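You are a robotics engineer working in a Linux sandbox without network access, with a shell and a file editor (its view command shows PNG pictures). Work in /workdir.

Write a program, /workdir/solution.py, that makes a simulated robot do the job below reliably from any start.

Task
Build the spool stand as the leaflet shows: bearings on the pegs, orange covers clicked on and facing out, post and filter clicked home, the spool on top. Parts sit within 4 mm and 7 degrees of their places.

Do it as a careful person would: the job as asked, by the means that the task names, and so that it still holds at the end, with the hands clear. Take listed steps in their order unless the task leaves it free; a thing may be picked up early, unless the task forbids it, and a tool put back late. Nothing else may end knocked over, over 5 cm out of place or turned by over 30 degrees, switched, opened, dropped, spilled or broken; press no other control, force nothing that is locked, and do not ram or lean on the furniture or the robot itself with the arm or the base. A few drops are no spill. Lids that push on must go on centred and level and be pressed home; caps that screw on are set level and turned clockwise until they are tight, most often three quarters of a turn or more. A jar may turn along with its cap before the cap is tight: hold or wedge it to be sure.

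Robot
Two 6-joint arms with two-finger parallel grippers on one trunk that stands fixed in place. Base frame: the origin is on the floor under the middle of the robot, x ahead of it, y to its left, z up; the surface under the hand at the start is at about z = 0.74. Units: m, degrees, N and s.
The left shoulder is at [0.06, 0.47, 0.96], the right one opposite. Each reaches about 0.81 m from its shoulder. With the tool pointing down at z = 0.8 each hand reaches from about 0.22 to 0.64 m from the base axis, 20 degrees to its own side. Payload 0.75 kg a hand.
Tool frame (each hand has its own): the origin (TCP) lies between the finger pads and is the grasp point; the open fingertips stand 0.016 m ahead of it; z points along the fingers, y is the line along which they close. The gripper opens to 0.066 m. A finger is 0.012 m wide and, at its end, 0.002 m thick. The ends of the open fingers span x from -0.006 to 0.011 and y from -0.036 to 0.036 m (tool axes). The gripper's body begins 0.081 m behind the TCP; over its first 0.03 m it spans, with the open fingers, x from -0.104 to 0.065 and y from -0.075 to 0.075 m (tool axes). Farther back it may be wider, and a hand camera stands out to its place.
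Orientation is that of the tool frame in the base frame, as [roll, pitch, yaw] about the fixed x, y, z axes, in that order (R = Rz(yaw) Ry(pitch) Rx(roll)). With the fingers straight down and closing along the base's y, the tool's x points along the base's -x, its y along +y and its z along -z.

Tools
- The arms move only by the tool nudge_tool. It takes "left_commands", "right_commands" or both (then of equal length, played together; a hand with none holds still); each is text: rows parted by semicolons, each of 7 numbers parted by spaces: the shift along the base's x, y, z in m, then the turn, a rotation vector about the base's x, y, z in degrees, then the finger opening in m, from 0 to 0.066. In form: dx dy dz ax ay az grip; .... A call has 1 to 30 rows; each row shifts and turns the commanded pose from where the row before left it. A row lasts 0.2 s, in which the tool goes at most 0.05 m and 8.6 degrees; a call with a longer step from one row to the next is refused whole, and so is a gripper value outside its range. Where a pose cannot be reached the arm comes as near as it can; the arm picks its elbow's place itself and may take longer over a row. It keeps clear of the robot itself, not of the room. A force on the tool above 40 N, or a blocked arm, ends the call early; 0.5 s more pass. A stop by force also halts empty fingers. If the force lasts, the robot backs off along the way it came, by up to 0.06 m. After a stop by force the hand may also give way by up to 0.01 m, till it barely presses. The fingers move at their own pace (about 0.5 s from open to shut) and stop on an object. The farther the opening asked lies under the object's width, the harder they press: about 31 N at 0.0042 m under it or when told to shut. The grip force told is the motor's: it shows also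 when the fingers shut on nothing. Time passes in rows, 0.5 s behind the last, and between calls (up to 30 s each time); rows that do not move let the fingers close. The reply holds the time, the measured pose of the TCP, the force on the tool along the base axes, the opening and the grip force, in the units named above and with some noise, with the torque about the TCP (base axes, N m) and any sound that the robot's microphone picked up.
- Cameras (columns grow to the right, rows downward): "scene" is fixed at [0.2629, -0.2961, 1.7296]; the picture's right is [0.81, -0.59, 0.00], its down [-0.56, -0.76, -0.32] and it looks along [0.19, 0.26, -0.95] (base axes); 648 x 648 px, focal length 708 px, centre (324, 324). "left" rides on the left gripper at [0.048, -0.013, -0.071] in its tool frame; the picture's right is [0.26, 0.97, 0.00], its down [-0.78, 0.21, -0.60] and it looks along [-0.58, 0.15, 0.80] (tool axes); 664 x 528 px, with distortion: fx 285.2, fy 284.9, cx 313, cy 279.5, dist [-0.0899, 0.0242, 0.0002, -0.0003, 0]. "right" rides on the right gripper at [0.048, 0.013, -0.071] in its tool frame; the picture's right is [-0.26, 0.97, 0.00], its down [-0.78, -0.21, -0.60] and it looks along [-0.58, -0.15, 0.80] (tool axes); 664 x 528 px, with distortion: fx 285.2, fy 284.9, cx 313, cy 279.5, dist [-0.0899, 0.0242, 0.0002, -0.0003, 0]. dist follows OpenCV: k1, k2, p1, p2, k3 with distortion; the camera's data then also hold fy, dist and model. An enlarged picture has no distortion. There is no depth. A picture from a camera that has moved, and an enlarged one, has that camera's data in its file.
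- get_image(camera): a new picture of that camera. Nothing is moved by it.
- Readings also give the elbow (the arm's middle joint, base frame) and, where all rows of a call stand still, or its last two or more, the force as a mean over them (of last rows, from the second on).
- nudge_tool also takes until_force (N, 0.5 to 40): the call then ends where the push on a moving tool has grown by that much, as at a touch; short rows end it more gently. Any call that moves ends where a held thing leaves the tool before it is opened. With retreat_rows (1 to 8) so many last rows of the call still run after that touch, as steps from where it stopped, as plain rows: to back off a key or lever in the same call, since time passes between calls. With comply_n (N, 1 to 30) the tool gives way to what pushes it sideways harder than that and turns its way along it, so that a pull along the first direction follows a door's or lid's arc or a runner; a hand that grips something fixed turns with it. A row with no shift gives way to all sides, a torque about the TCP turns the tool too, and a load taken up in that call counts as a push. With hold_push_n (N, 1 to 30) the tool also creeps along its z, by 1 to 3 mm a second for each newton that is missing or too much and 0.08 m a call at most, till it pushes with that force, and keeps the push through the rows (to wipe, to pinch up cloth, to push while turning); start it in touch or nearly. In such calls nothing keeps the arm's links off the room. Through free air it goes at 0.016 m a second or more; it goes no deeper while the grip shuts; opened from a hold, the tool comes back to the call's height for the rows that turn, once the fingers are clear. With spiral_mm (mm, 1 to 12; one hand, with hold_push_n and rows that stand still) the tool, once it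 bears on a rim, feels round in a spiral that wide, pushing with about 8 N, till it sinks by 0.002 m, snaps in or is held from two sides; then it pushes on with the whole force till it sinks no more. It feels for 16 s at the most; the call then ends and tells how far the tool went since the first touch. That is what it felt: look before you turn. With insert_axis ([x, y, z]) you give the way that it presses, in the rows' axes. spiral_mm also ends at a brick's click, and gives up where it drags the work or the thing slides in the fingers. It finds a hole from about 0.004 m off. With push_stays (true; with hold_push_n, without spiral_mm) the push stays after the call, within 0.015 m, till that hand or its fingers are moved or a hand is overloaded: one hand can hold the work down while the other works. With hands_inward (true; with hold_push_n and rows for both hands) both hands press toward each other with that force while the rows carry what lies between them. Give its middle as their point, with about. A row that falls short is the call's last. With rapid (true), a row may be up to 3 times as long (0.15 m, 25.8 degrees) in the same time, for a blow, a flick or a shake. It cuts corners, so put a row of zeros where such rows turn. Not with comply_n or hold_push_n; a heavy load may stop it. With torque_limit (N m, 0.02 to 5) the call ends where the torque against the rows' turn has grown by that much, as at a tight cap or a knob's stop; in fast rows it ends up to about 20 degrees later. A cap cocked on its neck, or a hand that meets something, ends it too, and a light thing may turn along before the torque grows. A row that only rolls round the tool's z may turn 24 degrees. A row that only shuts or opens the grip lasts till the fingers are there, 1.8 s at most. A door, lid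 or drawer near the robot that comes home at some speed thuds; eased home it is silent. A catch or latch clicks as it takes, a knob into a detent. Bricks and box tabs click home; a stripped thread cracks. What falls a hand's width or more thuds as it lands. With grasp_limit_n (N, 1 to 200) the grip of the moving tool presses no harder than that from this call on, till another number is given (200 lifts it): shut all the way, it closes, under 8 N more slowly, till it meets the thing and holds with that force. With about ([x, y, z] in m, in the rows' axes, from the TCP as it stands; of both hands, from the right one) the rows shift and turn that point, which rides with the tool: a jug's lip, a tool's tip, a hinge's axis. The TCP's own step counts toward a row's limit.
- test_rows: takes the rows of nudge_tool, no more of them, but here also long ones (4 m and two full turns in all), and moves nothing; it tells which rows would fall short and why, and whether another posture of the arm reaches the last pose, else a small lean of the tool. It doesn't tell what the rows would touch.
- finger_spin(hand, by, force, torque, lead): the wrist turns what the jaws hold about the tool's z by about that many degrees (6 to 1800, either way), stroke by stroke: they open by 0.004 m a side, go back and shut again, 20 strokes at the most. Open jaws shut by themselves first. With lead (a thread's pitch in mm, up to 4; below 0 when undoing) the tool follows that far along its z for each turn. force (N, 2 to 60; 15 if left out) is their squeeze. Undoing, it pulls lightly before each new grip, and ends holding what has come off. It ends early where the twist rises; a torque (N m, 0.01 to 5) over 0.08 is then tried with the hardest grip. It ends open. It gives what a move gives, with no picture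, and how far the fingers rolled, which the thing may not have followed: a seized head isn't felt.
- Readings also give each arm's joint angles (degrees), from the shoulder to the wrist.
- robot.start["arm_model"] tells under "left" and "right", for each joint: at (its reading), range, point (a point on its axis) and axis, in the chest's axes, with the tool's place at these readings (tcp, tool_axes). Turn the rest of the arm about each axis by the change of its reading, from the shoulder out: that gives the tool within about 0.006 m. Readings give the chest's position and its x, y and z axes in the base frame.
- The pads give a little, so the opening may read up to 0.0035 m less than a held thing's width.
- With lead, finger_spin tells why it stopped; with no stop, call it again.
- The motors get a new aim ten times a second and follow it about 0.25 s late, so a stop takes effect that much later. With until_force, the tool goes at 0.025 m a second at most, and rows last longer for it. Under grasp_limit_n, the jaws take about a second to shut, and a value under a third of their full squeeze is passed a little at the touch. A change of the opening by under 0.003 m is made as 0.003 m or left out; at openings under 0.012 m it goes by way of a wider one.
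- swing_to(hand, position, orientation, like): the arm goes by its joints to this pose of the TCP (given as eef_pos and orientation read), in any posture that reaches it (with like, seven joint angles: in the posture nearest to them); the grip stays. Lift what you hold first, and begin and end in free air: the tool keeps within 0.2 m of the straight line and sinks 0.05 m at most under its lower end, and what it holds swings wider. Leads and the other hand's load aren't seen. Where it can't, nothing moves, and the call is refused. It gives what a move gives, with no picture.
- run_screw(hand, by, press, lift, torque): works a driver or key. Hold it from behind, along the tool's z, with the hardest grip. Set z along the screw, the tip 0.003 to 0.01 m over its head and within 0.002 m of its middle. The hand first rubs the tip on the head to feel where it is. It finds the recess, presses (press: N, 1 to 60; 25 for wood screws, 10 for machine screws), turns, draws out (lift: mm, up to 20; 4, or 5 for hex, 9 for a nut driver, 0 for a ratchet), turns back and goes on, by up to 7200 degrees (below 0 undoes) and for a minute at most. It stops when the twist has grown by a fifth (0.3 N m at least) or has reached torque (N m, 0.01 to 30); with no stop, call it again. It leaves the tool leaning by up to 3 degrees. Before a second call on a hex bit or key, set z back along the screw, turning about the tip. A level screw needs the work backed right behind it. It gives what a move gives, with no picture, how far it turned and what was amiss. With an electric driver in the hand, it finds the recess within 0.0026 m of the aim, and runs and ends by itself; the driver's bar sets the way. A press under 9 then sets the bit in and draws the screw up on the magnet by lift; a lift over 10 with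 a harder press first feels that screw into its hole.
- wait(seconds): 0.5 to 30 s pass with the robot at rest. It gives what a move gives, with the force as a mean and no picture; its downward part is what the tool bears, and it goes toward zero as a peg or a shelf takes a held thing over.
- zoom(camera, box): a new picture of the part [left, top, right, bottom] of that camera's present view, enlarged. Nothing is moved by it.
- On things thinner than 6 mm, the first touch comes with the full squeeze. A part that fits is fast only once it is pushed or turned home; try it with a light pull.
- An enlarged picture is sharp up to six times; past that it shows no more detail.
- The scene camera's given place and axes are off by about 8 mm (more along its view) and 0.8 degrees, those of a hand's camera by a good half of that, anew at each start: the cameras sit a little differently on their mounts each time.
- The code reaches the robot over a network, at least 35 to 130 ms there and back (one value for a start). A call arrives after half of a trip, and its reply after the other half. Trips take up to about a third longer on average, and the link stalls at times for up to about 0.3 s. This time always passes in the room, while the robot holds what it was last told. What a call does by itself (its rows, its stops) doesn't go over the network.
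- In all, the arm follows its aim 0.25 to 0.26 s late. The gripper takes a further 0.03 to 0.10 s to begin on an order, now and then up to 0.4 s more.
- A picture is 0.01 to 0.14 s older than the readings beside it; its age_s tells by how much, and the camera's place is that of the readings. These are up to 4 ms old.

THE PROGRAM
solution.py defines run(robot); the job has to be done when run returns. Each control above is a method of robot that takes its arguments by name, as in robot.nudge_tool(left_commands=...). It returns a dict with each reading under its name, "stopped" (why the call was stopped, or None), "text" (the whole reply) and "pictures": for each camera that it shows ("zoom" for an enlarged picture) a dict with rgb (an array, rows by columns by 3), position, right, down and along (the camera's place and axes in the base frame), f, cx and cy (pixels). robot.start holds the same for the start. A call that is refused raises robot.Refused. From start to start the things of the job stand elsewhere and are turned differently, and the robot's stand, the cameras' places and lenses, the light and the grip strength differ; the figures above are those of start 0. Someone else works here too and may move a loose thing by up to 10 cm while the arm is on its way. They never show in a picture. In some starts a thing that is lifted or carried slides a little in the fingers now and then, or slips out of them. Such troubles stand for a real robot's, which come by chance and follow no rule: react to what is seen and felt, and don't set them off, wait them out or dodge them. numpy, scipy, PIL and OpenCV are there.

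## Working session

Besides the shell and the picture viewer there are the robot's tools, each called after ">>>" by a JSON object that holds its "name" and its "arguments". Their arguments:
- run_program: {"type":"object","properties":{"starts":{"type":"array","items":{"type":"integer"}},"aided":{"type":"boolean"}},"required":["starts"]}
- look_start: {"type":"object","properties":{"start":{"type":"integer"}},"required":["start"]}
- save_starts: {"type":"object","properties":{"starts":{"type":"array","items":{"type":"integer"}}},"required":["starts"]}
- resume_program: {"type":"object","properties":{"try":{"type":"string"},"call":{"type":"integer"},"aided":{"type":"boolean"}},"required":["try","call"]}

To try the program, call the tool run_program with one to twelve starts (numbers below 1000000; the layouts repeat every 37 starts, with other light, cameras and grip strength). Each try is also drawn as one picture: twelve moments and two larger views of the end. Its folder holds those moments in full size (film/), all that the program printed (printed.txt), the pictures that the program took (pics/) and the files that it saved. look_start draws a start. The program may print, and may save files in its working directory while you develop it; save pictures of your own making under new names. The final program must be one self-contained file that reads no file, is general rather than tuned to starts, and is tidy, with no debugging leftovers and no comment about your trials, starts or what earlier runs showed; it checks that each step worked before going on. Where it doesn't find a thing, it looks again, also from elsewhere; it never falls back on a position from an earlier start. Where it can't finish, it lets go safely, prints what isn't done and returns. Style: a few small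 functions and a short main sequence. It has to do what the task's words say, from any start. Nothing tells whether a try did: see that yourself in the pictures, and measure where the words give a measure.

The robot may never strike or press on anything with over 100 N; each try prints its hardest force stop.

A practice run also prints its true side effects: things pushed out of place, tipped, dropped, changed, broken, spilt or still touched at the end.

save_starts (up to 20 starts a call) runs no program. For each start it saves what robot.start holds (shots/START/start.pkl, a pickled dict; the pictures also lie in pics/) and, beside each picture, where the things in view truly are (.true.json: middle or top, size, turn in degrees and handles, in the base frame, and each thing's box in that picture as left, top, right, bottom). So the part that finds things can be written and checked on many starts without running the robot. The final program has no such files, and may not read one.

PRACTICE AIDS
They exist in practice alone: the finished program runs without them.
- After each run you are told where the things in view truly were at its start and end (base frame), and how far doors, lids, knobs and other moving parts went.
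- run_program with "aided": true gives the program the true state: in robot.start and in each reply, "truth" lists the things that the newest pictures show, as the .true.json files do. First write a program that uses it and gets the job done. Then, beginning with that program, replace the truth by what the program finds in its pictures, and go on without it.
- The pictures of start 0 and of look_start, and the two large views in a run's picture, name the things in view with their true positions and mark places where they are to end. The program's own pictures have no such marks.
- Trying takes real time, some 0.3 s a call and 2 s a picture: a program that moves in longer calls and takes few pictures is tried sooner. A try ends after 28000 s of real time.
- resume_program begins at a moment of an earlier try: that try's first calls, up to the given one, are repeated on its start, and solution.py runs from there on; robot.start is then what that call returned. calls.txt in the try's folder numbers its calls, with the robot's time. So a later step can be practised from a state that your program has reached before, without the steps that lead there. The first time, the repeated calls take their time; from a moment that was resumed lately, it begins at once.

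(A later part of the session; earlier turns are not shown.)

```bash
cd /workdir && cat src/a_geom.py src/b_shapes.py src/c_parts.py
```

```text
import contextlib
import copy
import functools
import itertools

import cv2
import numpy as np
from scipy.optimize import least_squares
from scipy.spatial import ConvexHull
from scipy.spatial.transform import Rotation

# ---------------------------------------------------------------- geometry
# Lengths are in mm and angles in degrees; a pose is a 4 x 4 matrix.

X, Y, Z = np.eye(3)
SAME = np.eye(4)
TABLE = 740.0
norm, inv = np.linalg.norm, np.linalg.inv


def unit(v):
    return np.asarray(v, float) / (norm(v, axis=-1, keepdims=True) + 1e-12)


def pose(at=(0, 0, 0), axes=np.eye(3)):
    T = np.eye(4)
    T[:3, :3], T[:3, 3] = axes, at
    return T


def turn(vector, about=(0, 0, 0)):
    R = cv2.Rodrigues(np.radians(np.asarray(vector, float)))[0]
    return pose(about - R @ np.asarray(about, float), R)


def facing(z, y, at=(0, 0, 0)):
    """The pose with this z axis and a y axis as near to the given one as can be."""
    z = unit(z)
    x = unit(np.cross(y, z))
    return pose(at, np.c_[x, np.cross(z, x), z])


def apply(T, points):
    return np.asarray(points, float) @ T[:3, :3].T + T[:3, 3]


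def gap(A, B):
    """The shift and the rotation vector that take pose A to pose B."""
    R = Rotation.from_matrix(B[:3, :3] @ A[:3, :3].T)
    return np.r_[B[:3, 3] - A[:3, 3], R.as_rotvec(degrees=True)]


def moved(T, step):
    return pose(T[:3, 3] + step[:3], turn(step[3:])[:3, :3] @ T[:3, :3])


def angle(a, b):
    return np.degrees(np.arccos(np.clip(unit(a) @ unit(b), -1, 1)))


# ------------------------------------------------------------------ shapes

def box(x, y, z):
    """Corners of a box; a single number stands for the range from minus to plus it."""
    return np.array(list(itertools.product(*[(-r, r) if np.isscalar(r) else r for r in (x, y, z)])), float)


def rectangle(x, y, z):
    return box(x, y, [z])[[0, 1, 3, 2]]


def ring(radius, z, x=0.0, sides=36):
    a = np.linspace(0, 2 * np.pi, sides, endpoint=False)
    return np.c_[x + radius * np.cos(a), radius * np.sin(a), np.full(sides, z)]


def drum(radius, z, x=0.0, sides=36):
    return np.vstack([ring(radius, h, x, sides) for h in z])


def along_edges(edges, spacing):
    """Rows of point, direction and whatever else is known of an edge, at even steps along each."""
    rows = []
    for a, b, *known in edges:
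        n = max(1, round(norm(b - a) / spacing))
        rows.append(np.c_[a + np.outer((np.arange(n) + 0.5) / n, b - a), [np.hstack([unit(b - a), *known])] * n])
    return np.vstack(rows)


class Shape:
    """Convex solids (colour, corners) with flat marks on them (colour, outline, normal)."""

    def __init__(self, solids, marks=(), spacing=1.5):
        self.colours = np.array([item[0] for item in [*solids, *marks]])
        self.corners = np.vstack([corners for _, corners in solids])
        self.low, self.high = self.corners.min(0), self.corners.max(0)
        self.middle = (self.low + self.high) / 2
        self.radius = norm(self.corners - self.middle, axis=1).max()
        self.planes, edges = [], []
        for k, (_, corners) in enumerate(solids):
            hull = ConvexHull(corners)
            normals = hull.equations[:, :3]
            self.planes.append(np.unique(hull.equations.round(4), axis=0))
            edges += [(*corners[np.delete(hull.simplices[i], side)], normals[i], normals[j], normals[i] + normals[j], k)
                      for (i, side), j in np.ndenumerate(hull.neighbors) if j > i and normals[i] @ normals[j] < 0.9999]
        self.skin = np.r_[self.corners, along_edges(edges, 2 * spacing)[:, :3]]
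        for k, (_, outline, normal) in enumerate(marks, len(solids)):
            edges += [(a, b, normal, normal, unit(a - outline.mean(0)), k) for a, b in zip(outline, np.roll(outline, 1, 0))]
        rows = along_edges(edges, spacing)
        for k, planes in enumerate(self.planes):
            buried = (rows[:, :3] @ planes[:, :3].T + planes[:, 3]).max(1) < 0.05
            rows = rows[~buried | (rows[:, -1] == k) | (rows[:, -1] >= len(solids))]
        self.points, self.tangents, self.n1, self.n2, self.outward = np.split(rows[:, :-1], 5, axis=1)
        self.colour, self.printed = self.colours[rows[:, -1].astype(int)], rows[:, -1] >= len(solids)

    def distance(self, points, limit):
        """How near the points come to the solids (own axes), at most the limit."""
        near = points[((points > self.low - limit) & (points < self.high + limit)).all(1)]
        if not len(near):
            return limit
        return min(limit, *((near @ planes[:, :3].T + planes[:, 3]).max(1).min() for planes in self.planes))

    def hides(self, eye, points):
        """Which points lie behind one of the solids as seen from the eye (own axes)."""
        hidden = np.zeros(len(points), bool)
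        rays = points - eye
        ends = 1 - 0.6 / norm(rays, axis=1)
        for planes in self.planes:
            height = planes[:, :3] @ eye + planes[:, 3] + 0.05
            slope = rays @ planes[:, :3].T
            t = -height / np.where(abs(slope) < 1e-9, 1e-9, slope)
            enter = np.where(slope < 0, t, 0).max(1, initial=0)
            hidden |= (height.max() > 0) & (enter < np.minimum(np.where(slope >= 0, t, 1).min(1, initial=1), ends))
        return hidden


class Body:
    """A shape at a pose."""

    def __init__(self, shape, at=None):
        self.shape, self.pose = shape, at

    @property
    def middle(self):
        return apply(self.pose, self.shape.middle)


def shift_all(bodies, change):
    for body in bodies:
        body.pose = change @ body.pose


def clearance(these, those, limit):
    """The least distance between two sets of bodies, at most the limit."""
    for a, b in itertools.product(these, those):
        if norm(a.middle - b.middle) < a.shape.radius + b.shape.radius + limit:
            T = inv(a.pose) @ b.pose
            limit = b.shape.distance(apply(inv(T), a.shape.skin), a.shape.distance(apply(T, b.shape.skin), limit))
            if limit < 0:
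                break
    return limit


# ------------------------------------------------------------------- parts

def lying(rotation, height=0.0):
    return turn(rotation), height


FLAT = lying(0 * X)


class Kind(Shape):
    """A shape that can be looked for.

    clue: a colour, where that is on the part, and about how wide it shows.
    rests: each way in which it may lie, the usual one first, as a turn and a height over the table.
    twins: turns that leave it the same.
    pinches: a point, an axis and a width at which fingers can hold it. depths: how far their tips go past that point.
    sure: the share of its outline that has to show from afar. yaws: the headings at which it is looked for.
    """

    def __init__(self, name, solids, marks=(), clue=None, rests=(FLAT,), twins=(SAME,), pinches=(), depths=(1, 3, 6),
                 sure=0.4, yaws=range(0, 360, 10), spacing=1.5):
        super().__init__(solids, marks, spacing)
        self.name, self.clue, self.sure, self.yaws = name, clue, sure, yaws
        self.twins, self.pinches, self.depths = twins, pinches, depths
        self.rests = [pose((TABLE + height - apply(T, self.corners)[:, 2].min()) * Z) @ T for T, height in rests]


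def on_sheet(outline):
    return apply(pose([0, -96.5, 0]) @ turn(54.3 * X), outline)


def across(points):
    return points[:, [0, 2, 1]]


HALF_TURNS = (SAME, turn(180 * Z))
SHEET = turn(54.3 * X)[:3, 2]

BASE = Kind(
    'base',
    [('wood', box(70, (-119.8, 74.9), (3.5, 15))), ('black', box(26.5, 32, (15, 33.4))),
     ('black', box(14, (-107.3, -85.3), (15, 29.4)))],
    [('any', rectangle(5.1, 26.9, 33.4) + 13.25 * s * X, Z) for s in (-1, 1)]
    + [('any', rectangle(9.75, 6.7, 29.4) - 96.3 * Y, Z)],
    clue=('black', (0, 0, 28), 62), rests=[lying(0 * X, 3.5)], spacing=2)
FRAME = Kind(
    'frame',
    [('teal', corners) for corners in [
        drum(14, (0, 7), -40), drum(14, (0, 7), 40), box(40, (-14, 1.9), (0, 7)), box(21.9, (-13.9, -4.2), (7, 15.3)),
        np.r_[box(25, (-32.2, -14), (0, 7)), box(23.65, (-34, -14), (1, 6))],
        *(np.r_[drum(3.8, (7, 19.4), x, 16), ring(3.15, 20.5, x, 16)] for x in (-40, 40))]],
    clue=('teal', (0, -10, 7), 56), rests=[FLAT, lying(155 * X), lying(-90 * X), lying(-129 * X)],
    pinches=[((0, -24, 5.5), X, 50), ((0, -16, 5.5), Y, 36), ((-39, 0, 5.5), Y, 28), ((39, 0, 5.5), Y, 28),
             ((0, -8, 7.6), Z, 15.3), ((0, -25, 3.5), Z, 7)])
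COVER = Kind(
    'cover', [('orange', np.r_[drum(14, (0, 9), -40), drum(14, (0, 9), 40)])],
    [('any', ring(radius, 9, x), Z) for x in (-40, 40) for radius in (7.7, 8.7)],
    clue=('orange', (0, 0, 6), 56), rests=[FLAT, lying(180 * X), lying(90 * X)], twins=HALF_TURNS,
    pinches=[((x, 0, 6), Y, 28) for x in (-35, 0, 35)] + [((0, y, 4.5), Z, 9) for y in (-9, 9)])
BEARING = Kind(
    'bearing', [('steel', drum(11, (-3.5, 3.5)))],
    [(colour, ring(radius, 3.5 * s), s * Z) for s in (-1, 1) for colour, radius in (('red', 9.3), ('steel', 6))],
    clue=('red', (0, 0, 3.5), 12), rests=[lying(0 * X, 12), FLAT, lying(90 * X)],
    twins=[turn(a * Z) @ flip for a in range(0, 360, 15) for flip in (SAME, turn(180 * X))],
    pinches=[((0, 0, z), X, 22) for z in (0, 2.5)], depths=(3, 5.5), sure=0.28)
POST = Kind(
    'post',
    [('white', box(11, 8, (14, 58))), ('white', box(8, 5, (0, 14))),
     ('white', np.r_[box(6, 3.25, (58, 67)), box(5.2, 2.45, (58, 68.5))])],
    clue=('grey', (0, 0, 36), 36), rests=[lying(90 * X), lying(90 * Y)], twins=HALF_TURNS,
    pinches=[((0, 0, z), axis, width) for z in (50, 25) for axis, width in ((X, 22), (Y, 16))])
FILTER = Kind(
    'filter', [('green', box(11.2, 10.2, (0, 17.6))), ('green', across(drum(11, (-12, 12))) + 23.6 * Z)],
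    [('any', across(ring(8.4, 12.5 * s)) + 23.6 * Z, s * Y) for s in (-1, 1)],
    clue=('green', (0, 0, 17), 30), rests=[lying(90 * Y), lying(82 * X), FLAT], twins=HALF_TURNS,
    pinches=[((0, 0, 9), X, 22.4), ((0, 0, 9), Y, 20.4), ((0, 0, 23.6), Y, 25), ((0, 0, 21), X, 22.4)])
SPOOL = Kind(
    'spool',
    [('black', drum(70, (19.65, 22.5), 0, 72)), ('black', drum(70, (-22.5, -19.65), 0, 72)),
     ('purple', drum(58, (-19.65, 19.65), 0, 72))],
    [('any', ring(26, 22.5 * s), s * Z) for s in (-1, 1)],
    clue=('purple', (0, 0, 0), 60), rests=[lying(90 * X, 7), lying(90 * X), FLAT], twins=(SAME, turn(180 * Y)),
    pinches=[((0, 52, 0), Z, 45)], depths=[6], spacing=3)
RACK = Kind('rack', [('black', box(98, 18, (0, 5)))] + [('', drum(6, (5, 12), x, 8)) for x in (-78, -26, 26, 78)],
            clue=('black', (0, 0, 5), 78), twins=HALF_TURNS, spacing=3)
HOLDER_SOLIDS = [('dull', box(25, 25, (0, 5))), ('dull', box(14, 11, (5, 19)))]
HOLDER = Kind('holder', HOLDER_SOLIDS)
HELD_POST = Kind('post in its holder', [*HOLDER_SOLIDS, ('white', box(11, 8, (19, 63.5))), ('white', box(6, 3.25, (63.5, 74)))],
                 clue=('grey', (0, 0, 15), 56))
CHOCK = Kind('chock', [('', box(55, 36, (0, 20)))], spacing=4)
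LEAFLET = Kind(
    'leaflet', [('pale', np.r_[on_sheet(box(210, (0, 326), [0])), box(210, [96.5], [0])])],
    [('black', on_sheet(rectangle((104, 171), (27, 67), 0)), SHEET), ('wood', on_sheet(rectangle((79, 174), (10, 84), 0)), SHEET),
     ('black', on_sheet(ring(23, 0) + [-19, 66, 0]), SHEET), ('black', on_sheet(ring(16, 0) + [-147, 59, 0]), SHEET)],
    clue=('purple', on_sheet([-24, 68, 0]), 18), yaws=range(-130, -46, 4), spacing=8)


STAND = Body(Shape([('', box((-100, 172), 500, (700, 834)))], spacing=10), SAME)
NEIGHBOUR = Shape([('', box((200, 900), (0, 400), (700, 805)))], spacing=10)
WRIST = Shape([('', box((120, 330), 38, 38))], spacing=6)
PALM = Shape([('', corners) for corners in [
    box((-25, 35), 80, (-109, -75)), box((35, 70), 31, (-105, -65)), box((-117, -57), 32, (-140, -87)),
    box((-57, -20), 20, (-135, -76)), box(43, 40, (-240, -104))]], spacing=4)
PADS, EYE = pose([3.6, 0, 12]), np.array([48, 0, -71])


@functools.cache
def fingers(opening):
    sections = [box(x, np.add(y, opening / 2), [z]) for x, y, z in [
        ((-1.4, 8.6), (0, 2), 16), ((-14.1, 15.7), (3.5, 17.5), -20), ((-17, 17.3), (4.3, 21), -28),
        ((-27, 28), (6, 25.5), -48), (20, (6.5, 25.5), -72)]]
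    pieces = [('black', sections[:2]), ('', sections[1:3]), ('', sections[2:])]
    return Shape([(colour, np.vstack(piece) * [1, s, 1]) for colour, piece in pieces for s in (-1, 1)])
```

```bash
cd /workdir && cat src/d_vision.py src/e_kin.py src/f_survey.py
```

```text
# ------------------------------------------------------------------ vision

# Hue, tolerance and least chroma of each colour, where the table counts as neutral.
HUES = {'red': (26, 14, 0.12), 'orange': (52, 12, 0.14), 'wood': (72, 25, 0.04), 'green': (173, 20, 0.15),
        'teal': (211, 19, 0.13), 'grey': (250, 45, 0.025), 'purple': (290, 18, 0.12)}


def ramp(x, low, high):
    return np.clip((x - low) / (high - low), 0, 1)


class View:
    """A picture without distortion, with the pose of its camera and the fingers in front of it."""

    def __init__(self, picture, table_colour, at, mount, fingers):
        self.rgb = np.float32(picture['rgb'] / table_colour)
        self.soft = cv2.GaussianBlur(self.rgb, (0, 0), 0.7)
        self.f, self.centre = picture['f'], np.array([picture['cx'], picture['cy']]) - 0.5
        self.size = np.array(self.rgb.shape[1::-1])
        self.pose, self.mount, self.fingers = at, mount, fingers
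        self.maps = {}

    def project(self, points):
        local = apply(inv(self.pose), points)
        depth = np.maximum(local[..., 2:], 1.0)
        return self.f * local[..., :2] / depth + self.centre, depth[..., 0]

    def onto(self, pixel, height):
        """Where the ray through a pixel comes down to this height."""
        ray = self.pose[:3, :3] @ np.r_[(pixel - self.centre) / self.f, 1]
        return self.pose[:3, 3] + ray * (height - self.pose[2, 3]) / min(ray[2], -1e-3)

    def likeness(self, colour):
        """How much each pixel looks like a colour, from 0 to 1."""
        if colour not in self.maps:
            rgb = self.soft
            if colour == 'grey':
                rgb = rgb / (cv2.medianBlur(np.uint8(np.clip(rgb, 0, 1.7) * 150), 121) / 150 + 0.01)
            r, g, b = np.moveaxis(rgb / (rgb.sum(2, keepdims=True) + 0.15), 2, 0)
            chroma = (r - g) / 2 ** 0.5 + 1j * (r + g - 2 * b) / 6 ** 0.5
            lit = ramp(self.soft.max(2), 0.25, 0.4)
            if colour in HUES:
                hue, tolerance, least = HUES[colour]
                off = abs(np.angle(chroma * np.exp(-1j * np.radians(hue)), deg=True))
                like = ramp(off / tolerance, 1.3, 0.7) * ramp(abs(chroma) / least, 0.5, 1) * (lit if least < 0.1 else 1)
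            elif colour == 'black':
                like = ramp(rgb.max(2), 0.7, 0.4)
            elif colour == 'pale':
                like = ramp(abs(chroma), 0.14, 0.09) * lit
            elif colour in ('white', 'dull'):
                like = self.likeness('pale') * (ramp(rgb[..., 2], 0.3, 1.35) if colour == 'white' else ramp(rgb[..., 0], 1.3, 0.5))
            else:
                like = 1 - self.likeness('red') if colour == 'steel' else np.ones_like(lit)
            self.maps[colour] = np.float32(like)
        return self.maps[colour]


def sample(image, spots):
    return cv2.remap(image, np.float32(spots), None, cv2.INTER_LINEAR, borderMode=cv2.BORDER_REPLICATE)


def in_front(view, body, others):
    """Those of the others that may hide some of a body."""
    eye = view.pose[:3, 3]
    ray = body.middle - eye
    return [other for other in others for way in [other.middle - eye]
            if norm(way - ray * np.clip(way @ ray / (ray @ ray), 0, 1)) < other.shape.radius + body.shape.radius]


class Edges:
    """The edge points of a body that a view should show."""

    def __init__(self, view, body, others=()):
        self.view, self.body, shape = view, body, body.shape
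        rays = unit(apply(inv(body.pose), view.pose[:3, 3]) - shape.points)
        c1, c2 = (rays * shape.n1).sum(1), (rays * shape.n2).sum(1)
        crease = (np.minimum(c1, c2) > 0.1) & (((shape.n1 * shape.n2).sum(1) < 0.85) | shape.printed)
        index = np.flatnonzero(((c1 * c2 < 0) & ~shape.printed | crease) & (shape.colour != ''))
        self.whole = len(index)
        world = apply(body.pose, shape.points[index])
        pixel, depth = view.project(world)
        shown = ((pixel > 3) & (pixel < view.size - 4)).all(1) & (depth > 15)
        for other in {body, *in_front(view, body, [*others, Body(view.fingers, view.pose @ inv(view.mount))])}:
            back = inv(other.pose)
            shown[shown] = ~other.shape.hides(apply(back, view.pose[:3, 3]), apply(back, world[shown]))
        index, world, self.pixel = index[shown], world[shown], pixel[shown]
        self.points, self.colour, self.count = shape.points[index], shape.colour[index], len(index)
        self.border = (~crease | shape.printed)[index] & (self.colour != 'any')
        self.scale = view.f / np.median(depth[shown]) if self.count else 1.0
        self.along, outward = (unit(view.project(world + 0.1 * v[index] @ body.pose[:3, :3].T)[0] - self.pixel)
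                               for v in (shape.tangents, shape.outward))
        self.normal = self.along[:, ::-1] * [1, -1]
        self.normal *= np.where((self.normal * outward).sum(1) < 0, -1, 1)[:, None]

    def likeness(self, spots, chosen=slice(None)):
        """How much the picture has each point's own colour at that point's row of spots."""
        like = np.zeros(spots.shape[:2], np.float32)
        for colour in set(self.colour[chosen]):
            own = self.colour[chosen] == colour
            like[own] = sample(self.view.likeness(colour), spots[own])
        return like

    def contrast(self, shifts, step):
        """The mean contrast across the borders for each of some shifts across the picture."""
        chosen = np.flatnonzero(self.border)[::1 + self.border.sum() // 90]
        sides = [np.float32(self.pixel[chosen, None] + self.scale * (shifts + way * step * self.normal[chosen, None])) for way in (-1, 1)]
        inner, outer = (self.likeness(side, chosen) for side in sides)
        change = np.square(np.subtract(*(sample(self.view.soft, side) for side in sides))) @ np.ones(3, np.float32)
        return (inner - outer + 0.5 * inner * outer * change / (change + 0.15 ** 2)).mean(0)

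    def scan(self, reach):
        """Note the picture's edges within reach of each point."""
        self.step = step = max(1.0, reach * self.scale / 14)
        n = max(5, int(reach * self.scale / step)) + 4
        offsets = step * np.arange(-n, n + 1)
        spots = self.pixel[:, None] + offsets[:, None] * self.normal[:, None]
        soft = cv2.GaussianBlur(self.view.rgb, (0, 0), 0.8 * step)
        strip = np.mean([sample(soft, spots + k * step * self.along[:, None]) for k in (-1.5, 0, 1.5)], 0)
        slope = norm(strip[:, 2:] - strip[:, :-2], axis=2)
        before, peak, after = slope[:, 1:-3], slope[:, 2:-2], slope[:, 3:-1]
        self.offsets = offsets[3:-3] + step * np.clip((after - before) / (4 * peak - 2 * before - 2 * after + 1e-6), -0.5, 0.5)
        like = self.likeness(spots)
        inner, outer = like[:, :-6], like[:, 6:]
        self.strength = (peak > before) * (peak >= after) * peak ** 2 / (peak ** 2 + 0.06 ** 2) * inner * np.where(
            self.border[:, None], 1 - 0.6 * outer, 0.5 * outer)
        return self

    def match(self, width):
        """For each point: where it is, how far its edge lies off, a weight, and the direction of that."""
        view = self.view
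        world = apply(self.body.pose, self.points)
        pixel, depth = view.project(world)
        off = self.offsets - ((pixel - self.pixel) * self.normal).sum(1)[:, None]
        weights = self.strength * np.exp(-0.5 * (off / max(width * self.scale, 0.8 * self.step)) ** 2)
        total = weights.sum(1)
        slant = -((pixel - view.centre) * self.normal).sum(1) / view.f
        off = (weights * off).sum(1) / (total + 1e-9) * depth / view.f
        return world, off, total / (total + 0.25), np.c_[self.normal, slant] @ view.pose[:3, :3].T

    def found(self):
        """How many of the border points lie on an edge of the picture."""
        return int(np.sum(self.match(0.3)[2][self.border] > 0.4))


class Group:
    """Bodies and views that move as one; the spread is how far they may be off along and about the pivot's axes."""

    def __init__(self, members, pivot, spread):
        self.members, self.pivot, self.total = members, pivot, np.zeros(6)
        self.prior = (np.asarray(spread, float) + 1e-4) ** -2

    def move(self, step):
        self.total = self.total + step
        shift_all(self.members, self.pivot @ moved(SAME, step) @ inv(self.pivot))

    def shift(self, way):
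        self.move(np.r_[way @ self.pivot[:3, :3], 0, 0, 0])

    def slopes(self, edges, points, directions):
        """How each kind of move takes edge points along their directions, as their view sees it."""
        axes, sign = self.pivot[:3, :3], (edges.body in self.members) - (edges.view in self.members)
        return sign * np.c_[directions @ axes, np.radians(np.cross(points - self.pivot[:3, 3], directions)) @ axes]


def fit(views, bodies, groups, reach, others=()):
    """Move the groups till the bodies' edges lie on the pictures' edges; gives the matched edges."""
    prior = np.concatenate([group.prior for group in groups])
    while True:
        edges = [Edges(view, body, [*bodies, *others]) for view in views for body in bodies
                 if any((body in group.members) != (view in group.members) for group in groups)]
        edges = [e.scan(reach) for e in edges if e.count]
        for width in reach * np.array([0.6, 0.6, 0.45, 0.45, 0.3, 0.3, 0.2, 0.2]):
            H, g = np.diag(prior), -prior * np.concatenate([group.total for group in groups])
            for e in edges:
                world, off, weight, direction = e.match(width)
                J = np.hstack([group.slopes(e, world, direction) for group in groups])
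                weight = weight / (0.15 + 1.0 / e.scale + 0.3 * width) ** 2
                H += J.T @ (J * weight[:, None])
                g += J.T @ (weight * off)
            for group, step in zip(groups, np.linalg.solve(H, g).reshape(-1, 6)):
                group.move(step)
        if reach < 1.3:
            return edges
        reach /= 2


def best_fit(view, body, group, starts, reach, others=()):
    """Fit a body from several starting steps, and keep the fit that the view bears out best."""
    first, total, results = body.pose, group.total, []
    for start in starts:
        body.pose, group.total = first, total
        group.move(start)
        group.shift(align(view, [body], reach, others)[1])
        edges = fit([view], [body], [group], 2, others)
        score = sum((e.match(0.3)[2] - 0.35).sum() for e in edges) - 0.3 * group.prior @ group.total ** 2
        results.append((score, body.pose, group.total))
    _, body.pose, group.total = max(results, key=lambda r: r[0])


def support(edges, body, doubt=5):
    """The share of a body's border that the pictures bear out."""
    own = [e for e in edges if e.body is body]
    return sum(e.found() for e in own) / (sum(e.border.sum() for e in own) + doubt)


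def spots(view, kind, rests, others):
    """Resting poses of a kind at the patches of its colour that have about its size."""
    colour, point, size = kind.clue
    _, _, stats, centres = cv2.connectedComponentsWithStats(np.uint8(view.likeness(colour) > 0.5))
    for (area, centre), rest in itertools.product(zip(stats[1:, 4], centres[1:]), rests):
        own = apply(rest, point)
        spot = view.onto(centre, own[2])
        width = area ** 0.5 * view.project(spot)[1] / view.f
        taken = any(other.shape.distance(apply(inv(other.pose), [spot]), 5) < 1 for other in others)
        if 0.45 < width / size < 1.8 and 215 < spot[0] < 850 and -750 < spot[1] < 430 and not taken:
            yield [turn(yaw * Z, spot) @ pose(spot - own) @ rest for yaw in kind.yaws]


def align(view, bodies, reach, others=()):
    """The shift of bodies across the picture at which their colours suit it best, as (contrast, shift)."""
    edges = [e for body in bodies for e in [Edges(view, body, [*bodies, *others])] if e.border.sum() > 7]
    if not edges:
        return 0.0, np.zeros(3)
    shifts = np.stack(np.meshgrid(*[np.linspace(-reach, reach, 17)] * 2), 2).reshape(-1, 2)
    contrast = np.average([e.contrast(shifts, max(1.0, reach / 8)) for e in edges], 0, [e.border.sum() ** 0.5 for e in edges])
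    best = np.argmax(contrast - 0.03 * norm(shifts, axis=1) / reach)
    return contrast[best], view.pose[:3, :2] @ shifts[best]


def best_match(view, kind, guesses, reach, others=()):
    """The guess that suits the view best once it is aligned, as (contrast, pose)."""
    tries = [(*align(view, [Body(kind, guess)], reach, others), guess) for guess in guesses]
    contrast, shift, guess = max(tries, key=lambda t: t[0])
    return contrast, pose(shift) @ guess


def sightings(view, kind, rests, spread, others=()):
    """The matched edges of all things of a kind that a view shows."""
    for guesses in spots(view, kind, rests, others):
        contrast, guess = best_match(view, kind, guesses, np.clip(0.5 * kind.radius, 8, kind.clue[2]), others)
        if contrast > 0.1:
            body = Body(kind, guess)
            body.pose = pose(view.onto(view.project(body.middle)[0], apply(guesses[0], kind.middle)[2]) - body.middle) @ guess
            yield from fit([view], [body], [Group([body], pose(body.middle), spread)], max(3, kind.radius / 7), others)


# -------------------------------------------------------------- kinematics

LIMITS = np.array([[-175, 175], [-100, 66], [27, 172], [-165, 165], [10, 118], [-165, 165]], float)
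UPPER_ARM, ELBOW_BEND, FOREARM, HAND = 305.94, 11.31, 300.0, 199.8
WEIGHTS, GIVE = np.array([0, 0, 2.08, 0, -0.41, 0, 1]) / 1.745, np.array([0, 0.17, 0.2, 0.21, 0.03, 0])
TOOL = pose(HAND * X, np.c_[-Z, Y, X])


def shoulder(side):
    """The side is 1 for the right arm and -1 for the left."""
    return np.array([59.7, -470.0 * side, 960.2])


def links(side, q):
    """The poses of an arm's six links and of its tool."""
    steps = [pose(shoulder(side)) @ turn(side * q[0] * Z), turn(q[1] * Y), pose([60, 0, 300]) @ turn((q[2] - 90) * Y),
             turn(side * q[3] * X), pose(FOREARM * X) @ turn(q[4] * Y), turn(side * q[5] * X), TOOL]
    return list(itertools.accumulate(steps, np.matmul))


def forward(side, q):
    return links(side, q)[-1]


def backward(side, T):
    """The joint angles for a tool pose, with the elbow up; stretched out if it is too far."""
    wrist = T[:3, 3] - HAND * T[:3, 2] - shoulder(side)
    d, a, b = norm(wrist), UPPER_ARM, FOREARM
    heading = np.degrees(np.arctan2(wrist[1], wrist[0]))
    rise, near, bend = np.degrees(np.arccos(np.clip(
        [wrist[2] / d, (a * a + d * d - b * b) / (2 * a * d), (a * a + b * b - d * d) / (2 * a * b)], -1, 1)))
    R = (turn(heading * Z) @ turn((rise - near - bend + 90) * Y))[:3, :3].T @ T[:3, :3] @ TOOL[:3, :3].T
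    wrist = [side * np.arctan2(R[1, 0], -R[2, 0]), np.arccos(np.clip(R[0, 0], -1, 1)), side * np.arctan2(R[0, 1], R[0, 2])]
    return np.r_[side * heading, rise - near - ELBOW_BEND, 180 + ELBOW_BEND - bend, np.degrees(wrist)]


def sag(side, q):
    """How far the arm's weight pulls each joint from its aim."""
    heights = np.array([[link[2, 3] for link in links(side, q + step)] for step in np.eye(7, 6)]) @ WEIGHTS
    return GIVE * (heights[6] - heights[:6])


def strain(side, T):
    """A cost that grows as a tool pose takes the joints to their limits."""
    q = backward(side, T)
    slack = np.minimum(q - LIMITS[:, 0], LIMITS[:, 1] - q)
    return np.exp(-slack / 12).sum() + (q[3] / 150) ** 2 + (q[5] / 300) ** 2 if slack.min() > 0 else np.inf


# ------------------------------------------------------------------ survey

ON_TABLE = [10, 10, 0.3, 0.1, 0.1, 8]
COUNTS = {BASE: 1, SPOOL: 1, RACK: 1, FRAME: 2, COVER: 2}


def landmarks(views):
    """The clear sightings in views that may be centimetres off, as (edges, thing, twin)."""
    seen = []
    for kind, count in COUNTS.items():
        found = [e for view in views for e in sightings(view, kind, kind.rests[:1], [20, 20, 20, 5, 5, 10]) if e.count > 0.6 * e.whole]
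        things = []
        for e in sorted(found, key=lambda e: -support([e], e.body)):
            if support([e], e.body) < 0.75:
                break
            alike = [(norm(gap(thing.pose, e.body.pose @ twin) * [1, 1, 0, 0, 0, 1.5]), thing, twin)
                     for thing in things for twin in kind.twins]
            distance, thing, twin = min(alike, key=lambda a: a[0], default=(np.inf, None, None))
            if distance < 60:
                seen.append((e, thing, twin))
            elif len(things) < count:
                own = e.body.pose @ inv(kind.rests[0])
                yaw = np.degrees(np.arctan2(own[1, 1], own[0, 1])) - 90
                things.append(Body(kind, pose(e.body.pose[:3, 3] * [1, 1, 0]) @ turn(yaw * Z) @ kind.rests[0]))
                seen.append((e, things[-1], SAME))
    return seen


def calibrate(arms, views, doubt):
    """Find how far each joint is from its reading: all views have to agree on what lies where on the table."""
    marks = []
    for e, thing, twin in landmarks(views):
        world, off, weight, _ = e.match(0.3)
        pixel, depth = e.view.project(world)
        pixel += (off * e.view.f / depth)[:, None] * e.normal
        marks.append((e, thing, apply(inv(twin), e.points), pixel, 8 * weight / e.count ** 0.5))
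    things, usual = {thing: thing.pose for _, thing, *_ in marks}, np.array([arm.usual_offsets for arm in arms])
    spread = np.r_[doubt * np.tile([1.0, 0.8, 0.8, 2.5, 1.5, 2.5], 2), np.tile([1, 1, 1, 0.2, 0.2, 0.2], len(views)), np.full(3 * len(things), 100)]

    def misfit(x):
        offsets, shakes, slides = np.split(x * spread, [12, 12 + 6 * len(views)])
        for arm, offset in zip(arms, usual + offsets.reshape(2, 6)):
            arm.offsets = arm.usual_offsets = offset
        for view, shake in zip(views, shakes.reshape(-1, 6)):
            view.pose = moved(forward(view.arm.side, view.reading + view.arm.offsets) @ view.mount, shake)
        for (thing, start), (dx, dy, yaw) in zip(things.items(), slides.reshape(-1, 3)):
            thing.pose = moved(start, [dx, dy, 0, 0, 0, yaw])
        return np.concatenate([x, *(((e.view.project(apply(thing.pose, points))[0] - pixel) * e.normal).sum(1) * weight
                                    for e, thing, points, pixel, weight in marks)])
    misfit(least_squares(misfit, np.zeros(len(spread)), loss='soft_l1', max_nfev=25).x)


def confirm(views, body, others):
    """Fit a body on the table to all views, each of which may be a little off; gives the share of it that they bear out."""
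    views = [copy.copy(view) for view in views]
    groups = [Group([view], pose(body.middle), [1, 1, 1, 0.3, 0.3, 0.3]) for view in views]
    edges = fit(views, [body], [Group([body], pose(body.middle), ON_TABLE), *groups], 4, others)
    return support(edges, body, 0.5 * max([e.whole for e in edges], default=1))


def find(views, kind, rests, known):
    """The things of a kind that the views show and that aren't inside known ones, as (support, body), best first."""
    found = [(confirm(views, e.body, known), e.body) for view in views for e in sightings(view, kind, rests, ON_TABLE, known)
             if support([e], e.body) > 0.3 and e.count > 0.4 * e.whole and clearance([e.body], known, 0) > -2 - kind.radius / 15]
    best = []
    for share, body in sorted(found, key=lambda f: -f[0]):
        if all(norm(body.middle - other.middle) > 12 for other in [*known, *(other for _, other in best)]):
            best.append((share, body))
    return best
```

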